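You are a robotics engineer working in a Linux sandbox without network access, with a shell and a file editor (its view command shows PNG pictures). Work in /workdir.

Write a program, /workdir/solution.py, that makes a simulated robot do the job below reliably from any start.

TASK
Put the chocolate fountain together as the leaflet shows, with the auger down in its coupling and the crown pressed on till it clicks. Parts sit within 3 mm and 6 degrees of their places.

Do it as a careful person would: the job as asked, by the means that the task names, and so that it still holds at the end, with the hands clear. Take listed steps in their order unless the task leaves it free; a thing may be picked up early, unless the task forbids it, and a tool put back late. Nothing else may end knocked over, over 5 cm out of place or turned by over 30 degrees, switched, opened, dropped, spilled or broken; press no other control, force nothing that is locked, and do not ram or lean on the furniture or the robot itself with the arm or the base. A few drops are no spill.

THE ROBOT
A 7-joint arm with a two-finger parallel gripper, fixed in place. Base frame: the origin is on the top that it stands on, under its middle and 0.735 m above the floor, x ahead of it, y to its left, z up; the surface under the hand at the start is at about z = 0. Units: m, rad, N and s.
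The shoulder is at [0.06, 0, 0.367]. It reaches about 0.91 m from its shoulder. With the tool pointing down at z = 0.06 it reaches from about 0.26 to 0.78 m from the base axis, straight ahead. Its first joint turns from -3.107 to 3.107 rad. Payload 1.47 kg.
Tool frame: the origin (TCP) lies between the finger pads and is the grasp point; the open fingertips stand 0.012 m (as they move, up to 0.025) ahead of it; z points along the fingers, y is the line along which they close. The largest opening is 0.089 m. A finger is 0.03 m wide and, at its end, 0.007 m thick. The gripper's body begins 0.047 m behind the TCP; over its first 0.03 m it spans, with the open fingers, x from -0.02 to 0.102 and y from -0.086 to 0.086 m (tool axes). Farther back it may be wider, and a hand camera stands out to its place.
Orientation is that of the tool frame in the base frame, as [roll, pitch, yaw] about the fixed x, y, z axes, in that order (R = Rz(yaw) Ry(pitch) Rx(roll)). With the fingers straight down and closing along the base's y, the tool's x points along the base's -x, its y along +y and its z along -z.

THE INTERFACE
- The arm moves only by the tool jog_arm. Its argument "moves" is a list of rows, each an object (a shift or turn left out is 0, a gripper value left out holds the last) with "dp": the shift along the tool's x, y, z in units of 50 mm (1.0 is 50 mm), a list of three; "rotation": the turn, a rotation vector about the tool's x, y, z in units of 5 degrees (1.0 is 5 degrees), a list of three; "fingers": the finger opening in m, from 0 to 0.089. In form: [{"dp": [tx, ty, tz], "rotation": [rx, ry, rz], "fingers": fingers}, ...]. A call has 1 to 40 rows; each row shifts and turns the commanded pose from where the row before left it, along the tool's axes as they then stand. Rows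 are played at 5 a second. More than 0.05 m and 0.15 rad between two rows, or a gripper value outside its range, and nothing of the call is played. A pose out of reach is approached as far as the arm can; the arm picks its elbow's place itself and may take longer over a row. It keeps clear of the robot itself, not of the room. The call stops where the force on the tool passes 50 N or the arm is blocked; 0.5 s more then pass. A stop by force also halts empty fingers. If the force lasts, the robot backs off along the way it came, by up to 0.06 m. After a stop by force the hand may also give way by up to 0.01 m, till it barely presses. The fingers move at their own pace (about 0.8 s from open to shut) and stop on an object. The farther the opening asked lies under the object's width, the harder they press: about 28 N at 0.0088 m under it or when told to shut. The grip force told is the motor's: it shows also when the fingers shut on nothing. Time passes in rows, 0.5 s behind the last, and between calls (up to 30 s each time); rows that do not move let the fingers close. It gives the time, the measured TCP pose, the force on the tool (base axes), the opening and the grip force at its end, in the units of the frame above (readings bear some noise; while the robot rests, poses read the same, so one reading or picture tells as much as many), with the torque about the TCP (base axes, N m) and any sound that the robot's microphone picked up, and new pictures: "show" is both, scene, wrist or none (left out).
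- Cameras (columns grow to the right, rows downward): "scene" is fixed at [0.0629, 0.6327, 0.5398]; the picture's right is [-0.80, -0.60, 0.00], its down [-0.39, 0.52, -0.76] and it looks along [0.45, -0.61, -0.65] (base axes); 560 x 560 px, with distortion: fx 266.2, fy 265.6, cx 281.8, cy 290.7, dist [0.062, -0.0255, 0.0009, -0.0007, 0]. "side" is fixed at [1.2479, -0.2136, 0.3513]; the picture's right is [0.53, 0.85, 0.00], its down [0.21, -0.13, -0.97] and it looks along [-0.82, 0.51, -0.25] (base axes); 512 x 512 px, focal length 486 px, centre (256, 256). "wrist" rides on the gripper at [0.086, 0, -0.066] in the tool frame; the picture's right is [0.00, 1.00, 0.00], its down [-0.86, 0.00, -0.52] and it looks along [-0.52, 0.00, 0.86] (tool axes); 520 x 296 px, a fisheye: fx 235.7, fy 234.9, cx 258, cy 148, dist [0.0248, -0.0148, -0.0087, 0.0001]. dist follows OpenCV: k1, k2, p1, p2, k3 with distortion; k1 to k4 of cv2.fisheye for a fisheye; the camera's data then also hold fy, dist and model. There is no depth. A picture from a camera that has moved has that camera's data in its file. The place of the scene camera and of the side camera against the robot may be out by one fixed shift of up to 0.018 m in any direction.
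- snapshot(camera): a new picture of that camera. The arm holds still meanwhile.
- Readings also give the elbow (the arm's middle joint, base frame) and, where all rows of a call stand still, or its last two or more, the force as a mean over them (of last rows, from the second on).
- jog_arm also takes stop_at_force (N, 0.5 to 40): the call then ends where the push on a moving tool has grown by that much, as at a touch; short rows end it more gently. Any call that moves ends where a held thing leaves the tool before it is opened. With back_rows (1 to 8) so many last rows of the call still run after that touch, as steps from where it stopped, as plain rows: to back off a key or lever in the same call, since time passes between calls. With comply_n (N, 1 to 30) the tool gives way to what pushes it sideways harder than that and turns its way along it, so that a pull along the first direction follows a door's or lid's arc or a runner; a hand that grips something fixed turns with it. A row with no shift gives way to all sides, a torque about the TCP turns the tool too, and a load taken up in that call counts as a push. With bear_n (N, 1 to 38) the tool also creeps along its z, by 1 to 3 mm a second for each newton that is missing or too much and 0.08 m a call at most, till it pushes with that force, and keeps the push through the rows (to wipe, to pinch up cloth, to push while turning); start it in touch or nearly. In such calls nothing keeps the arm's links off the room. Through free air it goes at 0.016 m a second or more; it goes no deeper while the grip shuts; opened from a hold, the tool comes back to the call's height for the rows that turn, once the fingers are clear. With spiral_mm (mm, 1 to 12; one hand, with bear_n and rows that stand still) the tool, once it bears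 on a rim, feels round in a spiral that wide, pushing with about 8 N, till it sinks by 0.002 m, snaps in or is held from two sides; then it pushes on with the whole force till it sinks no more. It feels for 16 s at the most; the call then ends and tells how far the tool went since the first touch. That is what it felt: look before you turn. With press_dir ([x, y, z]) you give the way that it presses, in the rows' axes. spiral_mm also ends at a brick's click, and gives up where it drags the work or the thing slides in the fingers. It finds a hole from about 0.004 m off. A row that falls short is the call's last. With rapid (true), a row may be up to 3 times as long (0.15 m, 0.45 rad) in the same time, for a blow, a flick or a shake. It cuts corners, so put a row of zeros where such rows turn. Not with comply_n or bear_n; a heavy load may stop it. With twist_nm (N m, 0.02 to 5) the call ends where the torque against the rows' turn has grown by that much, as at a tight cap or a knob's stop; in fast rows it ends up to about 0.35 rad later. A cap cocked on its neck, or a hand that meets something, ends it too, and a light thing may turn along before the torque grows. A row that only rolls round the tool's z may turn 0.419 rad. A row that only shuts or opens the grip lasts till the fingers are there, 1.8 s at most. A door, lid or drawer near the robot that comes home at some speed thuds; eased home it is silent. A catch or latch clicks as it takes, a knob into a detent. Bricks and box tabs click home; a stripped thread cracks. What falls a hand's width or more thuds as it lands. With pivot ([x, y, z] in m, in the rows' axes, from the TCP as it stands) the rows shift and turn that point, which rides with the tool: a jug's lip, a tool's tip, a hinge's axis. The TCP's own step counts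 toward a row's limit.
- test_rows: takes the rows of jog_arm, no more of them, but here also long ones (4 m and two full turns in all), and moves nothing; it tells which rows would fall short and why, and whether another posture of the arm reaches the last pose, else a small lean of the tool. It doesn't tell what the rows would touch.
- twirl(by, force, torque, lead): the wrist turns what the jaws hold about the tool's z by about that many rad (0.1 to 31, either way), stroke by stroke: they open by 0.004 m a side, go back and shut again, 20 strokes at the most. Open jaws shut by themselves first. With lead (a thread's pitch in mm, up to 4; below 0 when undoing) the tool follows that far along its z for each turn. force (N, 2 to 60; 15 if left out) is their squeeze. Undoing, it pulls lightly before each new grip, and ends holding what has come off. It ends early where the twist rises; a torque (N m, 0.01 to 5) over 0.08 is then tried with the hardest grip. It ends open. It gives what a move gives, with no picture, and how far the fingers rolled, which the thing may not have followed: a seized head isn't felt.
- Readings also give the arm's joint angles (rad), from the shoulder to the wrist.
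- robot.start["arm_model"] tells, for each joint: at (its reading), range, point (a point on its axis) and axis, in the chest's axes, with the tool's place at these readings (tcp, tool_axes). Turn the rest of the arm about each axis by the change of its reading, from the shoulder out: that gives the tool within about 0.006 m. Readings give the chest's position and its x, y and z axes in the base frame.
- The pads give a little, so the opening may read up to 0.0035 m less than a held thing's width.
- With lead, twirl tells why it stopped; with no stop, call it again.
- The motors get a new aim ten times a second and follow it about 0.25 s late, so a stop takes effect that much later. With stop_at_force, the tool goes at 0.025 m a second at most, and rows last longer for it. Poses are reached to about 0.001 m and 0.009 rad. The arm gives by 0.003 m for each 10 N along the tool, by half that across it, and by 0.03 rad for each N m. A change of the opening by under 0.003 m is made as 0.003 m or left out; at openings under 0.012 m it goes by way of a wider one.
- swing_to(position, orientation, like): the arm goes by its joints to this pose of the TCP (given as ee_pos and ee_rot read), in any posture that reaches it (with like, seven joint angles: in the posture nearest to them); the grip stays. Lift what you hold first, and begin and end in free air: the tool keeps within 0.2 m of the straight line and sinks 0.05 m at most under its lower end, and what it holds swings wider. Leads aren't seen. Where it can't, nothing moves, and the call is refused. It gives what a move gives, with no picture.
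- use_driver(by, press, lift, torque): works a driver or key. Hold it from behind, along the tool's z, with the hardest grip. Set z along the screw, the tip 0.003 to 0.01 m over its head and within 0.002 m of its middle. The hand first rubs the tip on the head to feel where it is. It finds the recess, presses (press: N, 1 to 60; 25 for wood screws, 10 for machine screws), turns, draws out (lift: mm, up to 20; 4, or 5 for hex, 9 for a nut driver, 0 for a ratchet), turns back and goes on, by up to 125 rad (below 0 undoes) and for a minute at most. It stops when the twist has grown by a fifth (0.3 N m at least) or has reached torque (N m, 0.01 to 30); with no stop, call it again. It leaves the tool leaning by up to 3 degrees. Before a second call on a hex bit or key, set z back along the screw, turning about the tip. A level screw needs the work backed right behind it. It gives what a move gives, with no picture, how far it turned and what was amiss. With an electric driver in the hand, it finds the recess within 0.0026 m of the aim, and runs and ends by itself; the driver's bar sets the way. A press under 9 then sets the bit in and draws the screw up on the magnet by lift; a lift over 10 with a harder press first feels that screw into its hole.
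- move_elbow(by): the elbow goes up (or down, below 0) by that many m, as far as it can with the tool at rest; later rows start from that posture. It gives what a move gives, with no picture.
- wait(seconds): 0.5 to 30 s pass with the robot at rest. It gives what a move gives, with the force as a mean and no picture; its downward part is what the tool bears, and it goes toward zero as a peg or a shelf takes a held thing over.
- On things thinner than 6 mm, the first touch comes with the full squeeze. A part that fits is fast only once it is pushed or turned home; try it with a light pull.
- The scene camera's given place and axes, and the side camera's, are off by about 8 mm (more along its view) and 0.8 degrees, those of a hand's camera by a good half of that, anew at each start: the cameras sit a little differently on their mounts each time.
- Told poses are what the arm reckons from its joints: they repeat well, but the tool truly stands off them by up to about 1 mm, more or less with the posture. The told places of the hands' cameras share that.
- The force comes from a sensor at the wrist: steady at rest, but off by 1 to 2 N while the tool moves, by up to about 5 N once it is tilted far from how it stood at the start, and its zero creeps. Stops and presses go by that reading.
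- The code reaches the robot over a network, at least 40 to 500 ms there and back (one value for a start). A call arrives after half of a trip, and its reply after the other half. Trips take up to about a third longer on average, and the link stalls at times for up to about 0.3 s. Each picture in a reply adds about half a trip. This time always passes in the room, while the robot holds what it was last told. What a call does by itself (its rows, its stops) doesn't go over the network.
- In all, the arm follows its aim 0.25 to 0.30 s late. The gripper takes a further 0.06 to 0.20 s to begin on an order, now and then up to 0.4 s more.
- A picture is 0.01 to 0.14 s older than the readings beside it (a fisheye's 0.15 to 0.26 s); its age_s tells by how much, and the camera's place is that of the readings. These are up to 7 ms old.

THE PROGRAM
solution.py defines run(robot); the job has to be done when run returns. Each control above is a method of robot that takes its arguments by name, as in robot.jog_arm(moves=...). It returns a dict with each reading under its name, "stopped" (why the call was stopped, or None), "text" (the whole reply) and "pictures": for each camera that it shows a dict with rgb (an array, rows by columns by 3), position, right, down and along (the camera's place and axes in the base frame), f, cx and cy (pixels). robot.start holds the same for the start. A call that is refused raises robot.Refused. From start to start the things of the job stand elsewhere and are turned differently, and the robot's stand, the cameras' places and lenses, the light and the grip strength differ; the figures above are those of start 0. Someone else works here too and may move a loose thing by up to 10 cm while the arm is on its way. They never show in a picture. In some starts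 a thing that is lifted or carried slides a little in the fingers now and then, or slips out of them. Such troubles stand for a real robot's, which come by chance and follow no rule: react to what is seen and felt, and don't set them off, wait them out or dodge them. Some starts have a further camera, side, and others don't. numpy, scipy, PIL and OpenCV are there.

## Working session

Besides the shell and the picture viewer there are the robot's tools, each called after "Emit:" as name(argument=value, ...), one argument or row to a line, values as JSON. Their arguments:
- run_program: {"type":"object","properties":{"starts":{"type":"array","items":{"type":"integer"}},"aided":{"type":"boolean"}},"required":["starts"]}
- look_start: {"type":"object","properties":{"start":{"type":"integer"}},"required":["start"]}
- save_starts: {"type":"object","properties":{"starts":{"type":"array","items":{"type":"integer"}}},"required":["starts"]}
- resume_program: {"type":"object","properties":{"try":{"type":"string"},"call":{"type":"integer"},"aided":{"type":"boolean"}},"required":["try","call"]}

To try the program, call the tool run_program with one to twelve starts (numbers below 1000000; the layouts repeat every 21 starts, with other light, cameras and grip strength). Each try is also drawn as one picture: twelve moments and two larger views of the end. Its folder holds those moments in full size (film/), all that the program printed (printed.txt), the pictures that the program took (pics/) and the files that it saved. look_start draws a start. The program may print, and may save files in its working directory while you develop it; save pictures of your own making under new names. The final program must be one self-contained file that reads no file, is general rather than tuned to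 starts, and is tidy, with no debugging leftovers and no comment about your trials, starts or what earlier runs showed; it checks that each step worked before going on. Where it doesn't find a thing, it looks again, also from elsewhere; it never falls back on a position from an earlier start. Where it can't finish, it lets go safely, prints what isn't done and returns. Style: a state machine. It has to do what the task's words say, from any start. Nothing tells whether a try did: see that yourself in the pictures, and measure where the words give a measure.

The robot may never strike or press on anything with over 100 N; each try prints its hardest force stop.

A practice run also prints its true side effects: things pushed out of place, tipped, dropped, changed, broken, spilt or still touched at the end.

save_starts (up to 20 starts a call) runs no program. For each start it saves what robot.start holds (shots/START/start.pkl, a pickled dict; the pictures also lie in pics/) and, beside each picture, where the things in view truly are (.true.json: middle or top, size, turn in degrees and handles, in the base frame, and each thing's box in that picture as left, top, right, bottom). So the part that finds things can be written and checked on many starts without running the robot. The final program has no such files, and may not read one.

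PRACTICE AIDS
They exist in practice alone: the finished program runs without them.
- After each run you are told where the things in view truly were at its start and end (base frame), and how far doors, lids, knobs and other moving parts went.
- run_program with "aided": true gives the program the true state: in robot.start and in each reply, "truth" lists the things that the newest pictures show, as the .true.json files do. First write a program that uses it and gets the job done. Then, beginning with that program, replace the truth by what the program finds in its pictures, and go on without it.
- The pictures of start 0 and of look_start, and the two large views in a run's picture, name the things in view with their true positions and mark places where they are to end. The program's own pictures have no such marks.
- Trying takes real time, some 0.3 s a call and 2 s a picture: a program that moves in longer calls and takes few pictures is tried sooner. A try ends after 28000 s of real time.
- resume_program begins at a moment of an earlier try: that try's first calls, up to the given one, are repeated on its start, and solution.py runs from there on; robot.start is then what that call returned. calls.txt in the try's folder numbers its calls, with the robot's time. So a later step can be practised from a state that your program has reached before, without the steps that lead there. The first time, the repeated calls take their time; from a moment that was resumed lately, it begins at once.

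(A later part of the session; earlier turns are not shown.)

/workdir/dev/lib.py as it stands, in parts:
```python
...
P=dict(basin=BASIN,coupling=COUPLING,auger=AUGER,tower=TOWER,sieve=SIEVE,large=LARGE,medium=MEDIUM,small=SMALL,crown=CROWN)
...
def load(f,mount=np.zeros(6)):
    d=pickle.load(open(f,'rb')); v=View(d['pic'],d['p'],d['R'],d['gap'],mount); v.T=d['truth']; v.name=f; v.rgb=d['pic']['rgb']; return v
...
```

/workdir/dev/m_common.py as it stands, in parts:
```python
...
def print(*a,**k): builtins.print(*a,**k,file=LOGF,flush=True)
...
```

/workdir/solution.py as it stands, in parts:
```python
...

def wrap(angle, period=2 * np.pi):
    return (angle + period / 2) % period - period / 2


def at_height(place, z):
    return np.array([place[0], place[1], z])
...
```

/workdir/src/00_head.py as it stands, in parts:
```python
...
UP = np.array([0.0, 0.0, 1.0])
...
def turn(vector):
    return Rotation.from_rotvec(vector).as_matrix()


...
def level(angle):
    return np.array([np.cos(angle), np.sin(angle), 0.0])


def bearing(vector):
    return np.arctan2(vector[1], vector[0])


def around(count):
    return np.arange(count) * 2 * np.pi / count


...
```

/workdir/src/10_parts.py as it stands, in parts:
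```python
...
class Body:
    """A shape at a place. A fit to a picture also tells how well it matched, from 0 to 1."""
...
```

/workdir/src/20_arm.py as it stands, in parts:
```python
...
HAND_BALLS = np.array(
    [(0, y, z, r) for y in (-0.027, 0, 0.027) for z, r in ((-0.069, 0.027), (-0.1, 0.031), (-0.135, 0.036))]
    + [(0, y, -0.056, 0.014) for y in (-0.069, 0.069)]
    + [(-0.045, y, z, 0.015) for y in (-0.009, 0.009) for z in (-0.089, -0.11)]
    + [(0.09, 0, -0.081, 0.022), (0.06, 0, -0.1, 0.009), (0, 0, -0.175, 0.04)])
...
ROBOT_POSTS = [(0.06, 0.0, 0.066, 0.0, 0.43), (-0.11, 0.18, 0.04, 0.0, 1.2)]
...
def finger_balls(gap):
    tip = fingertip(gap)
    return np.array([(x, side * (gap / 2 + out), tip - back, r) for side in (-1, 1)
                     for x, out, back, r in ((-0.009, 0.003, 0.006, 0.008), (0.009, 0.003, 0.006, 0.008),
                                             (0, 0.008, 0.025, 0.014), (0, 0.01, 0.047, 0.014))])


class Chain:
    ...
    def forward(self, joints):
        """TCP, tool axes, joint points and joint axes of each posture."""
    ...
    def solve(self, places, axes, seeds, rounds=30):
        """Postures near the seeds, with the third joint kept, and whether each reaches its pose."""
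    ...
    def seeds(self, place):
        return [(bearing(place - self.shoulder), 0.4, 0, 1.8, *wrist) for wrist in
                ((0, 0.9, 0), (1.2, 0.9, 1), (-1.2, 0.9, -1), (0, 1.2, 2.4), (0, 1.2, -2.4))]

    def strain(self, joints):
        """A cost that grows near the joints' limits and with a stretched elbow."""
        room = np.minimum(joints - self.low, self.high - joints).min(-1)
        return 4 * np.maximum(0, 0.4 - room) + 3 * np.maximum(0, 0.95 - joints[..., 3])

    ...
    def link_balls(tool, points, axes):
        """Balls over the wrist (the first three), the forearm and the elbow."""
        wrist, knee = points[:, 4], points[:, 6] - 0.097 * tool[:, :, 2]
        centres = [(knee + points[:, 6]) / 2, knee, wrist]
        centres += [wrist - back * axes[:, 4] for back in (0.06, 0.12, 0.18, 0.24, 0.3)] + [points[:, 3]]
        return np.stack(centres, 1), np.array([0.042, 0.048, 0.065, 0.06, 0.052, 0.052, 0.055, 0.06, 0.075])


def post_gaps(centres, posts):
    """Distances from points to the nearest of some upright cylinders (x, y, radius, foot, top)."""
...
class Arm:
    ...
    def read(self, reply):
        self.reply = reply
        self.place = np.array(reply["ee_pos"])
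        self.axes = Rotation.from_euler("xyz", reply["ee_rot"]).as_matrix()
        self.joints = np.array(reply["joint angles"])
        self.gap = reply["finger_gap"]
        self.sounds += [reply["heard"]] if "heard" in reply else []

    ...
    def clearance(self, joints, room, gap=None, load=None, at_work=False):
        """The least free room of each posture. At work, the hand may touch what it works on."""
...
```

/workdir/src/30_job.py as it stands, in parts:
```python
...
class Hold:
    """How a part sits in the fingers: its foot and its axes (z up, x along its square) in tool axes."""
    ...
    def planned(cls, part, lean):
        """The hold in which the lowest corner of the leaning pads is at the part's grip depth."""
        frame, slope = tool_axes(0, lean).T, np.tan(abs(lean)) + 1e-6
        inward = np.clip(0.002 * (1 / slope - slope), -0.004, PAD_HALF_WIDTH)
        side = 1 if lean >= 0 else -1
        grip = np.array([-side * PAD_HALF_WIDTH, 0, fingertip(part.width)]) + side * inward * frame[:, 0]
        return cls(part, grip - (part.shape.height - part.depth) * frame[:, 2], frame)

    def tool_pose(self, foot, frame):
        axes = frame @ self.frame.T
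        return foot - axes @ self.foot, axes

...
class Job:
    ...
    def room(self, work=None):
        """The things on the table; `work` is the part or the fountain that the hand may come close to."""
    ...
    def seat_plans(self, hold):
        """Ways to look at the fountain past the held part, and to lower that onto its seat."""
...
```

```bash
cd /workdir; cat src/15_vision.py; cat dev/feas.py dev/lib.py
```

```text
# ---------------------------------------------------------------- seeing

# Middle and spread of each colour in log(red / green), log(blue / green) and log(green).
COLOURS = {"maroon": ((0.68, -0.38, 3.6), (0.17, 0.17, 0.8)), "red": ((1.2, -0.17, 3.5), (0.35, 0.3, 1.0)),
           "cream": ((0.09, -0.23, 5.1), (0.14, 0.16, 0.6)), "black": ((-0.05, -0.12, 2.8), (0.25, 0.25, 0.9)),
           "steel": ((0.1, -0.18, 4.6), (0.16, 0.2, 1.0)), "teal": ((-0.52, -0.14, 4.1), (0.22, 0.22, 1.0))}
NEAR_BY = 0.135
GOOD_MATCH = 0.3
# How far a fit may shift a body along x, y and z (m) and tilt it two ways (rad).
STANDING = (0.005, 0.005, 1e-6, 1e-6, 1e-6)


class View:
    """A picture of the wrist camera and the place from which it was taken."""

    def __init__(self, picture, place, axes, gap, mount):
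        self.image = cv2.GaussianBlur(picture["rgb"].astype(np.float32), (0, 0), 0.7)
        self.told_eye = np.array(picture["position"])
        self.told_frame = Rotation.from_matrix(np.column_stack([picture[k] for k in ("right", "down", "along")]))
        self.focal, self.middle = np.array([picture["f"], picture["fy"]]), np.array([picture["cx"], picture["cy"]])
        self.lens = np.r_[picture["dist"][::-1], 1.0]
        self.place, self.axes, self.gap = place, axes, gap
        self.remount(mount)

    def remount(self, mount):
        """Corrects the told place by how the camera truly sits: a shift and a turn in its own axes."""
        self.eye = self.told_eye + self.told_frame.apply(mount[:3])
        self.frame = self.told_frame.as_matrix() @ turn(mount[3:])

    def project(self, points):
        ray = (points - self.eye) @ self.frame
        off_axis = np.hypot(ray[..., 0], ray[..., 1]) + 1e-12
        angle = np.minimum(np.arctan2(off_axis, ray[..., 2]), 1.25)
        return ray[..., :2] * (angle * np.polyval(self.lens, angle ** 2) / off_axis)[..., None] * self.focal + self.middle

    def sample(self, pixels):
        return cv2.remap(self.image, pixels.astype(np.float32), None, cv2.INTER_CUBIC, borderMode=cv2.BORDER_REPLICATE)

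    def pixel_size(self, point):
        return np.linalg.norm(point - self.eye) / self.focal[0]

    def shows(self, points, others=()):
        """Which points lie in the picture and behind neither the fingers nor the other bodies."""
        off = np.abs(self.project(points) - self.middle)
        seen = (np.hypot(off[..., 0], off[..., 1]) < 240) & (off[..., 1] < self.middle[1] - 5)
        eye, points_in_tool = (self.eye - self.place) @ self.axes, (points - self.place) @ self.axes
        for x in (-0.017, 0.0, 0.017):
            share = (eye[0] - x) / np.maximum(eye[0] - points_in_tool[..., 0], 1e-6)
            crossing = eye + share[..., None] * (points_in_tool - eye)
            back, out = fingertip(self.gap) + 0.002 - crossing[..., 2], np.abs(crossing[..., 1]) - self.gap / 2
            thickness = 0.012 + 0.3 * back + 0.05 * (back > 0.04)
            seen &= ~((share < 1) & (back > 0) & (out > -0.0015) & (out < thickness))
        for body in others:
            seen &= ~body.hides(self.eye, points.reshape(-1, 3)).reshape(seen.shape)
        return seen

    def flatten(self, middle, count, pitch):
        """A level square around a point, as seen from above: its colours, and where it shows."""
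        steps = np.arange(-count, count + 1) * pitch
        points = middle + np.stack([*np.meshgrid(steps, steps), np.zeros((len(steps),) * 2)], -1)
        return self.sample(self.project(points)), self.shows(points)


def likeness(colours, name):
    red, green, blue = np.moveaxis(np.log(np.maximum(colours, 0) + 5), -1, 0)
    middle, spread = COLOURS[name]
    return np.exp(-0.5 * (((np.stack([red - green, blue - green, green], -1) - middle) / spread) ** 2).sum(-1))


def grain(across, along, colours):
    """The way of an edge as a doubled angle, of size 1 at a clear edge, from two slopes of the colours."""
    slope = across + 1j * along
    return (slope ** 2).sum(-1) / ((np.abs(slope) ** 2).sum(-1) + (2.0 + 0.03 * colours.mean(-1)) ** 2)


def grain_of(colours):
    return grain(*np.gradient(colours, axis=(1, 0)), colours)


def candidates(view, shape, middle, reach, most=4):
    """The places near `middle` at which an upright shape agrees best with the picture."""
    pitch = max(view.pixel_size(middle + shape.height * UP), reach / 200)
    count = int(reach / pitch) + 1
    body = Body(shape, middle)
    in_sight = ~body.hides(view.eye, body.placed(shape.points))
    rings = [(r, z) for number, (r, z, kind) in enumerate(shape.rings)
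             if kind != NEAR_STEP and in_sight[shape.ring_of == number].mean() > 0.3]
    terms = [(None, 2 / len(rings), r, z) for r, z in rings] + list(shape.paint)
    score = np.zeros((2 * count + 1,) * 2)
    for colour, weight, radius, z in terms:
        margin = int(radius / pitch) + 2
        colours, seen = view.flatten(middle + z * UP, count + margin, pitch)
        sign = (likeness(colours, colour) if colour else grain_of(colours)) * seen
        for angle in around(32):
            column, row = margin + np.round(level(angle)[:2] * radius / pitch).astype(int)
            patch = sign[row:row + len(score), column:column + len(score)]
            score += weight / 32 * (patch if colour else (patch * np.exp(-2j * angle)).real)
    rows, columns = np.nonzero(score == cv2.dilate(score, np.ones((9, 9))))
    best = np.argsort(-score[rows, columns])[:most]
    return [middle + pitch * np.array([columns[k] - count, rows[k] - count, 0]) for k in best]


def edge_offsets(view, pixels, normals, kinds, window):
    """How far along each normal the likeliest edge lies, in pixels, and how clear it is."""
    steps = np.arange(-window - 1.75, window + 1.76, 0.25)
    colours = view.sample(pixels[:, None] + steps[:, None] * normals[:, None])
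    grey = colours.mean(2)
    strength = np.where(kinds[:, None] == FAR_RIDGE, (2 * grey[:, 6:-6] - grey[:, 12:] - grey[:, :-12]) / 2,
                        np.linalg.norm(colours[:, 8:-4] - colours[:, 4:-8], axis=2))
    inner, steps = strength[:, 1:-1], steps[7:-7]
    peaks = inner * ((inner >= strength[:, 2:]) & (inner > strength[:, :-2]))
    best = np.argmax(peaks * np.exp(-(steps / window) ** 2), axis=1)
    peak = np.maximum(peaks[np.arange(len(best)), best], 0)
    return steps[best], peak ** 2 / (peak ** 2 + (3.0 + 0.04 * grey.mean(1)) ** 2)


def fit(view, guess, play=STANDING, others=(), window=3.0, start=(0, 0, 0)):
    """Shifts and tilts a body, within its play, till its rings lie on the picture's edges."""
    shape, frame, play = guess.shape, guess.frame, np.array(play)
    pivot = guess.top
    near = np.linalg.norm(guess.foot + shape.points[:, 2:] * guess.up - view.eye, axis=1) < NEAR_BY
    usable = shape.kinds != np.where(near, FAR_RIDGE, NEAR_STEP)

    def moved(change, points):
        return pivot + change[:3] + (guess.foot + points @ frame.T - pivot) @ turn(frame[:, :2] @ change[3:]).T

    change, body = np.r_[start, 0.0, 0.0], guess
    for reach in (window, (window + 1.5) / 2, 1.5, 1.0, None):
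        foot, above = moved(change, np.array([0 * UP, UP]))
        body = Body(shape, foot, above - foot)
        seen = usable & view.shows(moved(change, shape.points), [body, *others])
        if seen.sum() < 14:
            return body
        points, kinds = shape.points[seen], shape.kinds[seen]
        pixels = view.project(moved(change, points))
        tangents = view.project(moved(change, points + 1e-4 * shape.tangents[seen])) - pixels
        tangents /= np.linalg.norm(tangents, axis=1, keepdims=True)
        normals = tangents[:, ::-1] * [1, -1]
        offsets, clear = edge_offsets(view, pixels, normals, kinds, reach or 1.5)
        if reach is None:
            body.match = float(np.mean(clear * np.exp(-(offsets / 0.8) ** 2)))
            return body
        slopes = np.column_stack([((view.project(moved(change + 1e-5 * unit, points)) - pixels) * normals).sum(1) / 1e-5
                                  for unit in np.eye(5)]) * play
        step = np.zeros(5)
        for _ in range(4):
            weights = clear / (1 + ((offsets - slopes @ step) / (0.4 * reach)) ** 2)
            step = np.linalg.solve(slopes.T @ (weights[:, None] * slopes) + np.eye(5),
                                   slopes.T @ (weights * offsets) - change / play)
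        change = change + step * play


def painted(view, body):
    """How well the colours on and around a body are those of its shape, from 0 to 1."""
    agreement = 1.0
    for colour, sign, radius, z in body.shape.paint:
        points = body.placed(np.array([radius * level(angle) + z * UP for angle in around(24)]))
        seen = view.shows(points)
        like = likeness(view.sample(view.project(points)[None])[0], colour)[seen]
        share = (like if sign > 0 else 1 - like).sum() / max(seen.sum(), 8)
        agreement *= min(1.0, share / (0.45 if sign > 0 else 0.65)) ** 2
    return agreement


def steep(view, point):
    """Whether the picture shows a point, and from high enough to measure it."""
    return bool(view.shows(point[None])[0]) and angle_between(view.eye - point, UP) < np.radians(55)


def spot(view, shape, middle, reach, others=(), most=3):
    """The upright shape that matches one picture best near `middle`."""
    bodies = [fit(view, Body(shape, foot), others=others) for foot in candidates(view, shape, middle, reach, most)]
    for body in bodies:
        body.match *= 1.0 if others else painted(view, body)
    return max(bodies, key=lambda body: body.match)


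def find(views, shape, middle, reach, taken=()):
    """The upright shape on which the pictures agree, off the places that are taken, or None."""
    best = None
    for view in views:
        for foot in candidates(view, shape, middle, reach, 6):
            body = fit(view, Body(shape, foot))
            if not steep(view, body.top) or body.match * painted(view, body) < GOOD_MATCH or any(
                    flat_distance(body.foot, other.foot) < max(shape.radius, other.shape.radius) for other in taken):
                continue
            fits = [(other, fit(other, body)) for other in views if steep(other, body.top)]
            scores = [again.match * painted(other, again) * (flat_distance(again.foot, body.foot) < 0.006)
                      for other, again in fits]
            agreed = Body(shape, np.median([again.foot for _, again in fits], 0), match=sum(scores) / (len(fits) + 0.5))
            if len(fits) > 1 and agreed.match > GOOD_MATCH and (best is None or agreed.match > best.match):
                best = agreed
    return best


def find_leaflet(view, base):
    """A point on the foot edge of the leaflet that stands by the base and the way to its back, or None."""
    count, pitch = 110, 0.004
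    colours, seen = view.flatten(at_height(base, 0), count, pitch)
    paper = likeness(colours, "steel") > 0.15
    depths, widths = np.arange(10, 95), np.arange(-40, 41)
    best = 0.55, None
    for angle in around(240):
        spots = depths[:, None, None] * level(angle)[:2] + widths[:, None] * level(angle + np.pi / 2)[:2]
        columns, rows = np.moveaxis(np.round(spots).astype(int) + count, -1, 0)
        share = (paper & seen)[rows, columns].sum(1) / np.maximum(seen[rows, columns].sum(1), 25)
        steps = np.correlate(share, np.r_[-np.ones(12), np.ones(12)] / 12, "valid")
        if steps.max() > best[0]:
            best = steps.max(), (at_height(base, 0) + depths[steps.argmax() + 11] * pitch * level(angle), level(angle))
    return best[1]


def square_turn(view, middle, radius, colour=None):
    """The turn of a square, from the ways of the edges (of one colour, if given) around a point."""
    count = max(20, int(radius / view.pixel_size(middle)))
    colours, seen = view.flatten(middle, count, radius / count)
    layers = cv2.GaussianBlur(likeness(colours, colour), (0, 0), 2)[..., None] if colour else colours
    slope = np.gradient(layers, axis=1) + 1j * np.gradient(layers, axis=0)
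    within = (np.hypot(*np.mgrid[-count:count + 1, -count:count + 1]) < count) & seen
    weights, ways = np.abs(slope[within]).ravel() ** 2, np.exp(4j * np.angle(slope[within])).ravel()
    way = np.angle(weights @ ways)
    for _ in range(3):
        way = np.angle((weights * np.exp(np.cos(np.angle(ways) - way))) @ ways)
    return way / 4


def calibrate(sightings, mount):
    """Finds how the camera sits, from (view, name, body) sightings of things from several places."""
    names = sorted({name for _, name, _ in sightings})
    places = [np.median([body.top[:2] for _, other, body in sightings if other == name], 0) for name in names]
    pixels = [view.project(body.top) for view, _, body in sightings]
    doubts = [np.hypot(0.3, 0.0004 / view.pixel_size(body.top)) for view, _, body in sightings]

    def errors(x):
        for view in {view for view, _, _ in sightings}:
            view.remount(x[:6])
        tops = dict(zip(names, x[6:].reshape(-1, 2)))
        return np.concatenate([(view.project(np.r_[tops[name], body.top[2]]) - pixel) / doubt
                               for (view, name, body), pixel, doubt in zip(sightings, pixels, doubts)]
                              + [x[:3] / 0.008, x[3:6] / 0.015])

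    x = np.r_[mount, np.ravel(places)]
    for scale in (10.0, 1.5):
        x = least_squares(errors, x, loss="cauchy", f_scale=scale, x_scale=0.001).x
    errors(x)
    return x[:6]
exec(open('dev/lib.py').read())
import json
NAMES={'chocolate fountain base':'base','fountain basin':'basin','drive coupling':'coupling','auger':'auger','fountain tower':'tower','lump sieve':'sieve','large tier':'large','medium tier':'medium','small tier':'small','fountain crown':'crown'}
class Fake:
    Refused=KeyError
    def __init__(s,st): s.start=st
for s in map(int,sys.argv[1:]):
    T={}
    for f in glob.glob(f'shots/{s}/pics/*.true.json')+glob.glob(f'shots/{s}/*.true.json')+glob.glob(f'shots/{s+21}/pics/*.true.json')+glob.glob(f'shots/{s+21}/*.true.json'):
        j=json.load(open(f)); j=j if isinstance(j,list) else j.get('things',j)
        for t in j:
            if t['name'] in NAMES: T.setdefault(NAMES[t['name']],t)
    J=Job(Fake(pickle.load(open(f'shots/{s}/start.pkl','rb')))); ft=lambda n:np.array([*T[n]['centre'][:2],T[n]['foot_top_z'][0]])
    J.axis=ft('base'); J.shaft_turn=np.radians(T['base']['yaw']); back=level(J.shaft_turn+np.pi/2); J.leaflet=(J.axis+0.175*back,back)
    J.loose={p.name:Body(p.shape,ft(n)) for n,p in P.items() if n in T}; row=[]; t0=time.time()
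    J.arm.joints=np.array([0,0,0,1.8,0,1.2,0.])
    for n,p in P.items():
        if n in T:
            o=J.grasp_plans(J.loose[p.name])
            if o:
                pl,h=o[0]; lean=np.degrees(np.arcsin(h.frame[0,2])); sp=J.seat_plans(h)[0]
                row.append('%s %.0f c%.1f(%.1f)'%(n[:3],lean,pl.cost,sp.cost)); J.arm.joints=sp.joints
            else: row.append(n[:3]+' NONE')
            del J.loose[p.name]
        J.fitted+=1
    print(s,'%.0fs'%(time.time()-t0),'|'.join(row),flush=True)
import glob,pickle,time,sys
for _f in sorted(glob.glob('/workdir/src/*.py')): exec(compile(open(_f).read(),_f,'exec'))
sys.path.insert(0,'/workdir'); from mont import mont
np.set_printoptions(precision=2,suppress=True,linewidth=200)
P=dict(basin=BASIN,coupling=COUPLING,auger=AUGER,tower=TOWER,sieve=SIEVE,large=LARGE,medium=MEDIUM,small=SMALL,crown=CROWN)
SH={'base':BASE,**{k:p.shape for k,p in P.items()}}
def load(f,mount=np.zeros(6)):
    d=pickle.load(open(f,'rb')); v=View(d['pic'],d['p'],d['R'],d['gap'],mount); v.T=d['truth']; v.name=f; v.rgb=d['pic']['rgb']; return v
def tfoot(v,n): t=v.T[n]; return np.array([*t['centre'][:2],t['foot_top_z'][0]])
def draw(v,bodies,others=(),scale=3,crop=None,gain=1.0):
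    im=cv2.resize(np.clip(v.rgb[:,:,::-1]*gain,0,255).astype(np.uint8),None,fx=scale,fy=scale,interpolation=cv2.INTER_CUBIC)
    for b in bodies:
        pts=b.foot+b.shape.points@b.frame.T; seen=v.shows(pts,[b,*others])
        for p,s in zip(v.project(pts),seen): cv2.circle(im,tuple(np.round((p+.5)*scale-.5).astype(int).tolist()),1 if s else 0,(0,255,0) if s else (0,0,255),-1)
    if crop is not None:
        c=np.round(v.project(bodies[0].top)*scale).astype(int); im=cv2.copyMakeBorder(im,*[crop]*4,cv2.BORDER_CONSTANT); c=np.clip(c,0,[520*scale,296*scale]); im=im[c[1]:c[1]+2*crop,c[0]:c[0]+2*crop].copy()
    return im
```

```bash
cd /workdir; python - <<'E'
s=open('src/00_head.py').read()
s=s.replace('''def around(count):''','''def wrap(angle, period=2 * np.pi):
    return (angle + period / 2) % period - period / 2


def around(count):''')
open('src/00_head.py','w').write(s)
E
cat > dev/why.py <<'E'
exec(open('dev/lib.py').read())
import json
NAMES={'chocolate fountain base':'base','fountain basin':'basin','drive coupling':'coupling','auger':'auger','fountain tower':'tower','lump sieve':'sieve','large tier':'large','medium tier':'medium','small tier':'small','fountain crown':'crown'}
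class Fake:
    Refused=KeyError
    def __init__(s,st): s.start=st
def job(s):
    T={}
    for f in glob.glob(f'shots/{s}/pics/*.true.json')+glob.glob(f'shots/{s}/*.true.json')+glob.glob(f'shots/{s+21}/pics/*.true.json')+glob.glob(f'shots/{s+21}/*.true.json'):
        j=json.load(open(f)); j=j if isinstance(j,list) else j.get('things',j)
        for t in j:
            if t['name'] in NAMES: T.setdefault(NAMES[t['name']],t)
    J=Job(Fake(pickle.load(open(f'shots/{s}/start.pkl','rb')))); ft=lambda n:np.array([*T[n]['centre'][:2],T[n]['foot_top_z'][0]])
    J.axis=ft('base'); J.shaft_turn=np.radians(T['base']['yaw']); back=level(J.shaft_turn+np.pi/2); J.leaflet=(J.axis+0.175*back,back)
    J.loose={p.name:Body(p.shape,ft(n)) for n,p in P.items() if n in T}
    J.arm.joints=np.array([0,0,0,1.8,0,1.2,0.])
    return J
def comps(self, joints, room, gap=None, load=None, at_work=False):
        tcp, tool, points, axes = self.chain.forward(joints)
        links, link_radii = self.chain.link_balls(tool, points, axes)
        balls = np.vstack([HAND_BALLS, finger_balls(gap or self.gap), self.load if load is None else load])
        hand = tcp[:, None] + balls[:, :3] @ tool.transpose(0, 2, 1)
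        lifted = len(HAND_BALLS) if at_work else len(balls)
        gaps = dict(link=room.gaps(links) - link_radii, linkz=links[..., 2] - link_radii,
                linkself=post_gaps(links[:, :3], ROBOT_POSTS) - link_radii[:3],
                pole=post_gaps(links, ROBOT_POSTS[1:]) - link_radii,
                hand=room.gaps(hand, not at_work) - balls[:, 3], handself=post_gaps(hand, ROBOT_POSTS) - balls[:, 3],
                floor=(hand[..., 2] - balls[:, 3] - TRAY_RIM)[:, :lifted])
        return min((g[0].min(),k,int(g[0].argmin())) for k,g in gaps.items())
if __name__=='__main__':
  for a in sys.argv[1:]:
    s,n,*ls=a.split(':'); J=job(int(s)); p=P[n]
    for q in LEAFLET_ORDER:
        if q is p: break
        J.loose.pop(q.name,None); J.fitted+=1
    b=J.loose[p.name]; print(a,'at',b.foot,'axis',J.axis,'yaw',np.degrees(J.shaft_turn).round())
    print('   others',{k:np.round(v.foot[:2],3).tolist() for k,v in J.loose.items()})
    for lean in ([float(x) for x in ls] or p.leans[:2]):
        h=Hold.planned(p,np.radians(lean)); out=[]
        for ang in around(24):
            pl,ax=h.tool_pose(b.foot,turn(ang*UP)); sd=np.array(J.arm.chain.seeds(pl))
            q,g=J.arm.chain.solve(np.tile(pl,(len(sd),1)),np.tile(ax,(len(sd),1,1)),sd,60)
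            if not g.any(): out.append('%.0f:-'%np.degrees(ang)); continue
            c=max((comps(J.arm,x,J.room(),gap=p.opening,at_work=True),J.arm.chain.strain(x)) for x in q[g])
            out.append('%.0f:%s%d %.0f s%.1f'%(np.degrees(ang),c[0][1],c[0][2],1000*c[0][0],c[1]))
        print('  lean',lean,'onward',len(J.seat_plans(h)),' '.join(out))
E
OMP_NUM_THREADS=1 python dev/why.py 1:coupling 3:coupling 5:sieve 12:sieve 7:medium
```

```text
1:coupling at [ 0.17 -0.16  0.  ] axis [ 0.26 -0.41  0.  ] yaw -90.0
   others {'drive coupling': [0.175, -0.16], 'auger': [0.276, -0.221], 'tower': [0.356, -0.221], 'lump sieve': [0.217, -0.686], 'large tier': [0.334, -0.604], 'medium tier': [0.345, -0.754], 'small tier': [0.209, -0.58], 'crown': [0.216, -0.788]}
  lean 30 onward 4 0:- 15:- 30:- 45:- 60:- 75:- 90:- 105:- 120:- 135:- 150:- 165:- 180:- 195:- 210:- 225:- 240:- 255:- 270:- 285:- 300:- 315:- 330:- 345:-
  lean 15 onward 4 0:- 15:- 30:- 45:- 60:- 75:- 90:- 105:- 120:- 135:- 150:- 165:- 180:- 195:- 210:- 225:- 240:- 255:- 270:- 285:- 300:- 315:- 330:- 345:-
3:coupling at [0.24 0.01 0.  ] axis [ 0.44 -0.07  0.  ] yaw -45.0
   others {'drive coupling': [0.245, 0.013], 'auger': [0.334, 0.065], 'tower': [0.39, 0.122], 'lump sieve': [0.605, -0.295], 'large tier': [0.631, -0.154], 'medium tier': [0.744, -0.253], 'small tier': [0.525, -0.225], 'crown': [0.675, -0.368]}
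  lean 30 onward 4 0:- 15:- 30:- 45:linkself1 8 s1.3 60:- 75:- 90:- 105:- 120:- 135:- 150:- 165:- 180:- 195:- 210:- 225:- 240:- 255:- 270:- 285:- 300:- 315:hand14 21 s1.3 330:- 345:-
  lean 15 onward 4 0:- 15:- 30:- 45:- 60:- 75:- 90:- 105:- 120:- 135:- 150:- 165:- 180:- 195:- 210:- 225:- 240:- 255:- 270:- 285:- 300:- 315:- 330:- 345:-
5:sieve at [ 0.27 -0.03  0.  ] axis [0.49 0.13 0.  ] yaw -135.0
   others {'lump sieve': [0.269, -0.025], 'large tier': [0.408, -0.059], 'medium tier': [0.303, -0.167], 'small tier': [0.344, 0.051], 'crown': [0.192, -0.091]}
  lean 63 onward 19 0:- 15:- 30:hand2 -30 s0.4 45:hand2 -15 s0.7 60:hand11 -5 s1.3 75:- 90:- 105:- 120:- 135:- 150:- 165:- 180:- 195:- 210:- 225:- 240:- 255:- 270:- 285:hand20 9 s1.3 300:link1 7 s0.8 315:hand17 -15 s0.4 330:- 345:-
  lean 66 onward 15 0:- 15:- 30:hand2 -33 s0.3 45:hand2 -17 s0.7 60:hand11 -11 s1.2 75:- 90:- 105:- 120:- 135:- 150:- 165:- 180:- 195:- 210:- 225:- 240:- 255:- 270:- 285:hand21 8 s1.3 300:link1 -6 s0.8 315:hand17 -24 s0.3 330:- 345:-
12:sieve at [ 0.21 -0.17  0.  ] axis [ 0.49 -0.21  0.  ] yaw -180.0
   others {'lump sieve': [0.214, -0.169], 'large tier': [0.295, -0.287], 'medium tier': [0.145, -0.297], 'small tier': [0.32, -0.162], 'crown': [0.112, -0.167]}
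  lean 63 onward 17 0:hand2 -22 s0.7 15:hand9 -12 s1.2 30:- 45:- 60:- 75:- 90:- 105:- 120:- 135:- 150:- 165:- 180:- 195:- 210:- 225:- 240:- 255:hand20 8 s1.0 270:hand10 -6 s0.5 285:hand8 -19 s0.6 300:- 315:- 330:- 345:-
  lean 66 onward 14 0:hand2 -22 s0.6 15:hand9 -14 s1.2 30:- 45:- 60:- 75:- 90:- 105:- 120:- 135:- 150:- 165:- 180:- 195:- 210:- 225:- 240:- 255:hand20 7 s1.0 270:hand10 -6 s0.4 285:hand8 -20 s0.4 300:- 315:- 330:- 345:-
7:medium at [0.84 0.29 0.  ] axis [0.51 0.21 0.  ] yaw 0.0
   others {'medium tier': [0.845, 0.291], 'small tier': [0.674, 0.152], 'crown': [0.882, 0.162]}
  lean 40 onward 20 0:link4 -21 s1.4 15:link4 -15 s1.5 30:link4 -15 s1.5 45:- 60:- 75:- 90:- 105:- 120:- 135:- 150:- 165:- 180:- 195:- 210:- 225:- 240:- 255:- 270:- 285:- 300:- 315:- 330:- 345:-
  lean 30 onward 20 0:- 15:- 30:- 45:- 60:- 75:- 90:- 105:- 120:- 135:- 150:- 165:- 180:- 195:- 210:- 225:- 240:- 255:- 270:- 285:- 300:- 315:- 330:- 345:-
```

```bash
cd /workdir; python - <<'E'
import pickle,numpy as np
np.set_printoptions(precision=3,suppress=True)
s=pickle.load(open('shots/0/start.pkl','rb'));m=s['arm_model']
for k,v in m.items(): print(k,np.array(v) if not isinstance(v,str) else v)
E
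sed -n 1,200p dev/m_common.py | head -150; ls runs | tail -20
```

```text
at [ 1.338 -0.388 -0.852  2.359 -0.331  1.07  -2.454]
range [[-3.054  3.054]
 [-2.025  2.059]
 [-3.054  3.054]
 [-0.052  3.159]
 [-3.054  3.054]
 [-1.658  3.107]
 [-3.054  3.054]]
point [[ 0.06   0.     0.   ]
 [ 0.06   0.     0.   ]
 [ 0.034 -0.108  0.271]
 [ 0.08  -0.086  0.284]
 [ 0.355  0.108  0.184]
 [ 0.355  0.108  0.184]
 [ 0.414  0.156  0.087]]
axis [[ 0.     0.     1.   ]
 [-0.973  0.231  0.   ]
 [-0.087 -0.368  0.926]
 [-0.48   0.83   0.284]
 [ 0.677  0.557 -0.481]
 [-0.635  0.772 -0.001]
 [-0.    -0.001 -1.   ]]
slides [False False False False False False False]
tcp [ 0.414  0.156 -0.063]
tool_axes [[-1.    -0.001  0.   ]
 [-0.001  1.    -0.001]
 [-0.    -0.001 -1.   ]]
np.set_printoptions(precision=4,suppress=True,linewidth=200)
import pickle,builtins
LOGF=open('log.txt','w')
def print(*a,**k): builtins.print(*a,**k,file=LOGF,flush=True)
NAMES={'chocolate fountain base':'base','fountain basin':'basin','drive coupling':'coupling','auger':'auger','fountain tower':'tower','lump sieve':'sieve','large tier':'large','medium tier':'medium','small tier':'small','fountain crown':'crown','chocolate fountain leaflet':'leaflet'}
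class Log:
    def __init__(s,r): s.r=r; s.start=r.start; s.Refused=r.Refused; s.T={}; s.n=0; s.tr(r.start); s.verbose=False
    def tr(s,o):
        for t in o.get('truth') or []:
            if t['name'] in NAMES:
                n=NAMES[t['name']]; old=s.T.get(n); s.T[n]=t
                if 'ee_pos' not in o: 
                    s.T[n]=t if old is None or n==s.__dict__.get('held') else t
                if n==s.__dict__.get('held'):
                    if 'ee_pos' in o:
                        R=Rotation.from_euler('xyz',o['ee_rot']).as_matrix(); c=R.T@(np.array(t['centre'])-o['ee_pos'])
                        if s.inh is not None and np.linalg.norm(c-s.inh)>0.0028: print('EVENT inhand',n,s.n,o['t'],(c-s.inh)*1000,'tilt',t['tilt'],t['centre'],'gap',o['finger_gap'],o['stopped']); s.inh=c
                        if s.inh is None: s.inh=c
                elif old is not None and np.linalg.norm(np.array(old['centre'])-t['centre'])>0.0035: print('EVENT moved',n,s.n,o.get('t'),old['centre'],t['centre'],old['yaw'],t['yaw'],t['tilt'],'tcp',o.get('ee_pos'))
    def __getattr__(s,n):
        def f(**k):
            try: o=getattr(s.r,n)(**k)
            except s.Refused as e:
                print('  REFUSED',n,s.q,'->',np.array(k.get('like',[])),np.array(k.get('position',[])),e); raise
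            s.n+=1; s.tr(o); s.q=o.get('joint angles',s.__dict__.get('q'))
            known=('t','ee_pos','ee_rot','force','mean force','wrist_torque','finger_gap','grasp_force','joint angles','elbow','chest position','chest axes','stopped','text','pictures','truth','taken',"joints allow a turn about the tool's z of")
            ex={a:b for a,b in o.items() if a not in known and not a.startswith('stopped in') and a!='every row is in reach'}
            opt={a:b for a,b in k.items() if a not in('moves','show','position','orientation','like','press_dir')}
            if 'ee_pos' in o: print(f"  #{s.n} {n[:5]} {opt or ''} t{o['t']} p{o['ee_pos']} F{o['force']} g{o['finger_gap']}",(o['stopped'] or '')[:60],ex or '')
            elif ex: print(f'  #{s.n}',n,ex)
            return o
        return f
# name: (grip width, depth of grip below top, height, radius)
G=dict(basin=(0.059,0.033,0.038,0.083),coupling=(0.018,0.017,0.026,0.009),auger=(0.013,0.015,0.133,0.011),tower=(0.033,0.03,0.16,0.0245),sieve=(0.059,0.009,0.025,0.045),large=(0.053,0.009,0.03,0.062),medium=(0.048,0.009,0.03,0.05),small=(0.0435,0.009,0.03,0.039),crown=(0.056,0.011,0.029,0.028))
def mkroom(r,skip):
    posts=[];work=[]; b=r.T['base']['centre']
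    for n,t in r.T.items():
        if n=='leaflet': continue
        p=(t['centre'][0],t['centre'][1],t['size'][0]/2,*t['foot_top_z'])
        (work if n in skip or ('fountain' in skip and flat_distance(p,b)<0.02) else posts).append(p)
    y=np.radians(r.T['base']['yaw']); back=level(y+np.pi/2)
    return Room(posts,work,(at_height(b,0)+0.175*back,back))
def grip_point(w,lean):
    t=np.tan(abs(lean))+1e-6; s=np.clip(0.002*(1/t-t),-0.004,0.015)*(1 if lean>=0 else -1)
    corner=np.array([-PAD_HALF_WIDTH*(1 if lean>=0 else -1),0,fingertip(w)])
    return corner+s*np.array([np.cos(lean),0,np.sin(lean)])
def snap(r,a,name,cam='wrist'):
    name=f'{r.n:03d}_{name}'
    o=r.snapshot(camera=cam); pic=o['pictures'][cam]
    pickle.dump(dict(pic=pic,p=a.place,R=a.axes,gap=a.gap,truth=dict(r.T)),open(name+'.pkl','wb'))
def show(r,n):
    t=r.T[n]; print('TRUTH',n,t['centre'],'yaw',t['yaw'],'tilt',t['tilt'],t['foot_top_z'])
def choose(r,a,routes,room,costs=0.0,gap=None):
    for k,q in a.postures(routes,room,costs,gap)[:6]:
        try: a.travel(q,room)
        except Trouble as e: print('trouble',e); continue
        if a.can_follow(routes[k][1:]): print('q',q); return k
    raise Trouble('no posture')
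def pick(r,a,n,leans,heads=None):
    w,dep,h,rad=G[n]; t=r.T[n]; g=at_height(t['centre'],t['foot_top_z'][1]-dep); room=mkroom(r,[n]); gap=min(OPEN,w+0.02)
    opts=[(hd,np.radians(l)) for l in leans for hd in (np.radians(np.arange(0,360,15)) if heads is None else heads)]
    routes=[]
    for hd,l in opts:
        R=tool_axes(hd,l); p=g-R@grip_point(w,l); routes.append([(p+UP*(dep+0.04),R),(p,R)])
    a.load=np.zeros((0,4)); a.fingers(gap)
    k=choose(r,a,routes,room,[0.3*leans.index(round(np.degrees(l))) for _,l in opts],gap); hd,l=opts[k]; R=routes[k][0][1]; gp=grip_point(w,l)
    print('PICK',n,np.degrees([hd,l])); a.rest(); snap(r,a,n+'_pre'); t=r.T[n]; g=at_height(t['centre'],t['foot_top_z'][1]-dep)
    a.move(g-R@gp+UP*0.012,R); a.bring(gp,g,R,0.0005,3); a.fingers(w-0.012); r.held=n; r.inh=None; a.rest()
    if abs(a.gap-w)>0.006: a.fingers(gap); a.shift(UP*0.05); r.held=None; raise Trouble('missed')
    foot=a.axes.T@(at_height(g,t['foot_top_z'][0])-a.place); up=a.axes.T@UP
    st=a.shift(UP*0.05); a.rest(); snap(r,a,n+'_held')
    if abs(a.gap-w)>0.006: raise Trouble('lost at lift '+str(st))
    pass; show(r,n); print('expect',a.place+a.axes@(foot+up*h/2))
    a.load=np.array([(*(foot+up*z+rr*(np.cos(b)*np.array([0,1,0])+np.sin(b)*np.cross(up,[0,1,0]))),0.012) for z in np.linspace(0.012,h-0.01,2+int(h/0.04)) for rr in (max(0,rad-0.012),) for b in np.arange(12)*np.pi/6])
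    return foot,up,hd,l
def carry(r,a,n,foot,l,z_hover,z_seat,heads=None,off=(0,0)):
    b=np.array(r.T['base']['centre'][:2])+off; room=mkroom(r,['fountain',n]); room.work=[p for p in room.work if flat_distance(p,b)<0.02]
    heads=np.radians(np.arange(0,360,15)) if heads is None else heads
    routes=[[(at_height(b,z)-tool_axes(hd,l)@foot,tool_axes(hd,l)) for z in (z_hover,(z_hover+z_seat)/2,z_seat)] for hd in heads]
    k=choose(r,a,routes,room); print('CARRY',n,np.degrees(heads[k])); a.rest(); snap(r,a,n+'_hover'); show(r,n)
    return b,routes[k][0][1]
def fz(a,foot): return a.place+a.axes@foot
def release(r,a,n,up=0.05):
    a.fingers(G[n][0]+0.015); a.load=np.zeros((0,4)); a.shift(UP*up); a.rest(); snap(r,a,n+'_done'); show(r,n); show(r,'base')
004_start1
005_start1
006_start1
007_start0
008_start0
009_start0
010_start0
011_start1
011_start2
011_start3
011_start5
011_start6
011_start7
```

View /workdir/shots/5/pics/000_scene.png

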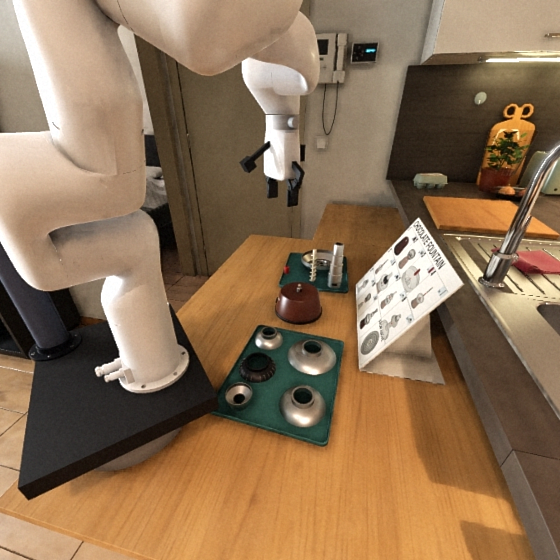

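```bash
cd /workdir; cat > dev/why2.py <<'E'
exec(open('dev/why.py').read().split("if __name__")[0])
J=job(1); ch=J.arm.chain; p=COUPLING; b=J.loose[p.name]
print(b.foot, np.degrees(bearing(b.foot-ch.shoulder)))
rng=np.random.default_rng(0)
for lean in (0,15,30,45,60,-15,-30):
    h=Hold.planned(p,np.radians(lean))
    for ang in around(8)+bearing(b.foot-ch.shoulder):
        pl,ax=h.tool_pose(b.foot,turn(ang*UP))
        res=[]
        for mode in ('q3=0','q3'):
            sd=rng.uniform(ch.low,ch.high,(60,7)); sd[:,1]=abs(sd[:,1])*.5
            if mode=='q3=0': sd[:,2]=0
            else: sd[:,2]*=0.5
            q,g=ch.solve(np.tile(pl,(len(sd),1)),np.tile(ax,(len(sd),1,1)),sd,80)
            if g.any():
                q=q[g]; c=J.arm.clearance(q,J.room(),gap=p.opening,at_work=True); k=np.argmin(ch.strain(q)+60*np.maximum(0,0.025-c)); res.append('%s %.0f'%(q[k],1000*c[k]))
            else: res.append('-')
        print(lean,'%.0f'%np.degrees(ang-bearing(b.foot-ch.shoulder)),res)
E
OMP_NUM_THREADS=1 python dev/why2.py; grep -h -B1 -A1 "PICK coupling" runs/011_start1/log.txt runs/011_start3/log.txt | cut -c1-200
```

```text
[ 0.17 -0.16  0.  ] -54.33388686265504
0 0 ['-', '[ 0.3   0.44 -0.78  2.9   1.83  0.31 -1.32] 6']
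0 45 ['-', '[-2.24  0.45  0.81  2.91 -1.83  0.33  0.52] 6']
0 90 ['-', '[-2.28  0.47  0.84  2.91 -1.83  0.35 -0.27] -16']
0 135 ['-', '[-2.28  0.47  0.84  2.91 -1.83  0.36 -1.06] 3']
0 180 ['-', '[ 0.35  0.45 -0.82  2.91  1.83  0.34  1.84] -6']
0 225 ['-', '[ 0.34  0.45 -0.81  2.91  1.83  0.33  1.05] 2']
0 270 ['-', '[ 0.34  0.45 -0.81  2.91  1.83  0.33  0.26] -16']
0 315 ['-', '[ 0.65  0.65 -1.03  2.93  1.83  0.56 -0.42] 3']
15 0 ['-', '[-1.49  0.26  0.38  2.88 -2.94  0.25  2.76] -3']
15 45 ['-', '[-0.11  0.28 -0.67  2.94  2.22  0.4  -2.8 ] -1']
15 90 ['-', '-']
15 135 ['-', '[ 0.34  0.58 -1.08  2.85  1.4   0.74  2.78] 5']
15 180 ['-', '[ 0.7   0.98 -1.19  2.81  1.44  1.04  2.2 ] 5']
15 225 ['-', '[ 0.83  0.88 -1.1   2.85  1.41  0.76  1.63] 5']
15 270 ['-', '-']
15 315 ['-', '[-1.88  0.3   0.75  2.95 -2.21  0.43  2.77] -8']
30 0 ['-', '-']
30 45 ['-', '-']
30 90 ['-', '[-2.05  0.35  0.73  2.92  0.99  0.31 -2.95] -21']
30 135 ['-', '[-2.44  0.67  0.94  2.75 -0.7   0.65 -2.18] 5']
30 180 ['-', '[ 0.55  1.19 -1.19  2.6   1.23  1.36  2.26] 3']
30 225 ['-', '[ 0.97  1.35 -1.16  2.67  1.29  1.26  1.79] 3']
30 270 ['-', '[ 1.35  1.26 -0.99  2.85  1.48  0.89  1.3 ] 5']
30 315 ['-', '[-0.08  0.28 -0.5   2.96 -2.21  0.44 -2.88] -23']
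45 0 ['-', '-']
45 45 ['[-1.68  0.39  0.    2.97  1.83  0.82  2.84] -31', '[-1.92  0.4   0.2   2.96  1.82  0.73  2.82] -31']
45 90 ['-', '[-0.13  1.23 -1.14  2.69  1.59  1.84  2.88] -11']
45 135 ['-', '[ 0.1   1.41 -1.2   2.42  1.32  1.87  2.56] 5']
45 180 ['-', '[-2.22  1.22  1.1   2.36 -1.    1.5  -2.34] -27']
45 225 ['-', '[-1.85  1.09  1.07  2.45 -1.17  1.57 -2.65] -29']
45 270 ['-', '[ 1.15  1.04 -0.87  2.77  0.86  0.65  1.83] 5']
45 315 ['[-0.22  0.39  0.    2.97 -1.84  0.82 -2.84] -30', '[ 0.54  0.51 -0.63  2.95 -1.79  0.5  -2.74] -30']
60 0 ['[-2.63  1.01  0.    3.    1.93  1.16  2.16] -94', '-']
60 45 ['[-2.03  0.64  0.    2.84  1.48  0.98  2.75] -42', '[-1.56  0.69 -0.36  2.84  1.59  1.26  2.74] -42']
60 90 ['-', '[-0.28  1.62 -1.12  2.48  1.6   2.33  2.72] -3']
60 135 ['-', '[-0.31  1.18 -0.94  2.21  1.02  1.74  2.65] 5']
60 180 ['-', '[-0.01  1.13 -0.86  2.13  0.69  1.53  2.53] -20']
60 225 ['-', '[-1.67  1.31  1.02  2.2  -1.09  1.87 -2.59] -35']
60 270 ['-', '[ 1.27  1.33 -0.86  2.57  0.79  0.97  1.95] 5']
60 315 ['[ 0.13  0.64  0.    2.84 -1.49  0.98 -2.75] -15', '[-0.42  0.71  0.42  2.84 -1.61  1.31 -2.74] -15']
-15 0 ['[-0.95  0.21  0.    2.94 -0.    0.25  0.  ] 5', '[-2.43  0.7   1.09  2.82 -1.29  0.75  0.87] 5']
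-15 45 ['[-0.99  0.22  0.    2.93 -0.84  0.26  0.01] 5', '[ 0.91  1.01 -1.14  2.85  1.47  0.89 -1.53] 5']
-15 90 ['[-1.    0.22  0.    2.91 -1.6   0.26 -0.02] -5', '[-1.41  0.24  0.39  2.91 -1.63  0.35 -0.03] -5']
-15 135 ['[-1.    0.23  0.    2.89 -2.36  0.25 -0.05] -8', '[-1.28  0.23  0.24  2.91 -2.3   0.3  -0.16] -8']
-15 180 ['-', '[ 0.24  0.38 -0.78  2.93  2.68  0.33  0.93] -29']
-15 225 ['[-0.9   0.23  0.    2.89  2.36  0.25  0.05] -7', '[-0.61  0.23 -0.25  2.91  2.3   0.3   0.16] -7']
-15 270 ['[-0.89  0.22  0.    2.91  1.6   0.26  0.02] -22', '[-0.65  0.23 -0.23  2.91  1.62  0.31  0.03] -22']
-15 315 ['[-0.91  0.22  0.    2.93  0.84  0.26 -0.01] 5', '[ 0.6   1.01 -1.24  2.85  1.59  1.18 -0.4 ] 5']
-30 0 ['[-0.95  0.33  0.    2.71  0.    0.62 -0.  ] 3', '[ 0.1   0.57 -0.85  2.66  0.73  0.8  -0.54] 3']
-30 45 ['[-0.76  0.31  0.    2.76 -0.53  0.58 -0.07] 3', '[-1.01  0.32  0.22  2.75 -0.66  0.63  0.02] 3']
-30 90 ['[-0.65  0.26  0.    2.88 -1.27  0.52 -0.  ] 5', '[-1.87  0.64  1.08  2.85 -1.56  1.08  0.09] 5']
-30 135 ['[-0.65  0.23  0.    2.99 -2.17  0.56  0.12] -23', '[ 0.12  0.32 -0.66  2.95 -2.24  0.38  0.35] -23']
-30 180 ['-', '-']
-30 225 ['[-1.24  0.23  0.    2.99  2.17  0.56 -0.12] -20', '[-1.96  0.31  0.61  2.95  2.23  0.4  -0.32] -20']
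-30 270 ['[-1.24  0.26  0.    2.87  1.27  0.52  0.  ] -21', '[-0.01  0.66 -1.09  2.85  1.56  1.1  -0.09] -21']
-30 315 ['[-1.14  0.31  0.    2.76  0.53  0.58  0.07] 5', '[ 0.14  0.82 -1.1   2.67  1.24  1.17 -0.42] 5']
q [-0.6436  0.3259  0.      2.5491  2.8122 -0.5008 -0.3359]
PICK coupling [180.  15.]
  #53 wait {'seconds': 0.5} t69.4 p[0.1739, -0.1599, 0.0979] F[-0.2, -0.2, -0.3] g0.0375  
--
q [-0.6132  0.4602  0.      2.5641 -2.5402 -0.6165  0.1327]
PICK coupling [104.  30.]
  #54 wait {'seconds': 0.5} t63.8 p[0.2456, 0.0117, 0.0989] F[-0.1, -0.1, 0.0] g0.0376  
```

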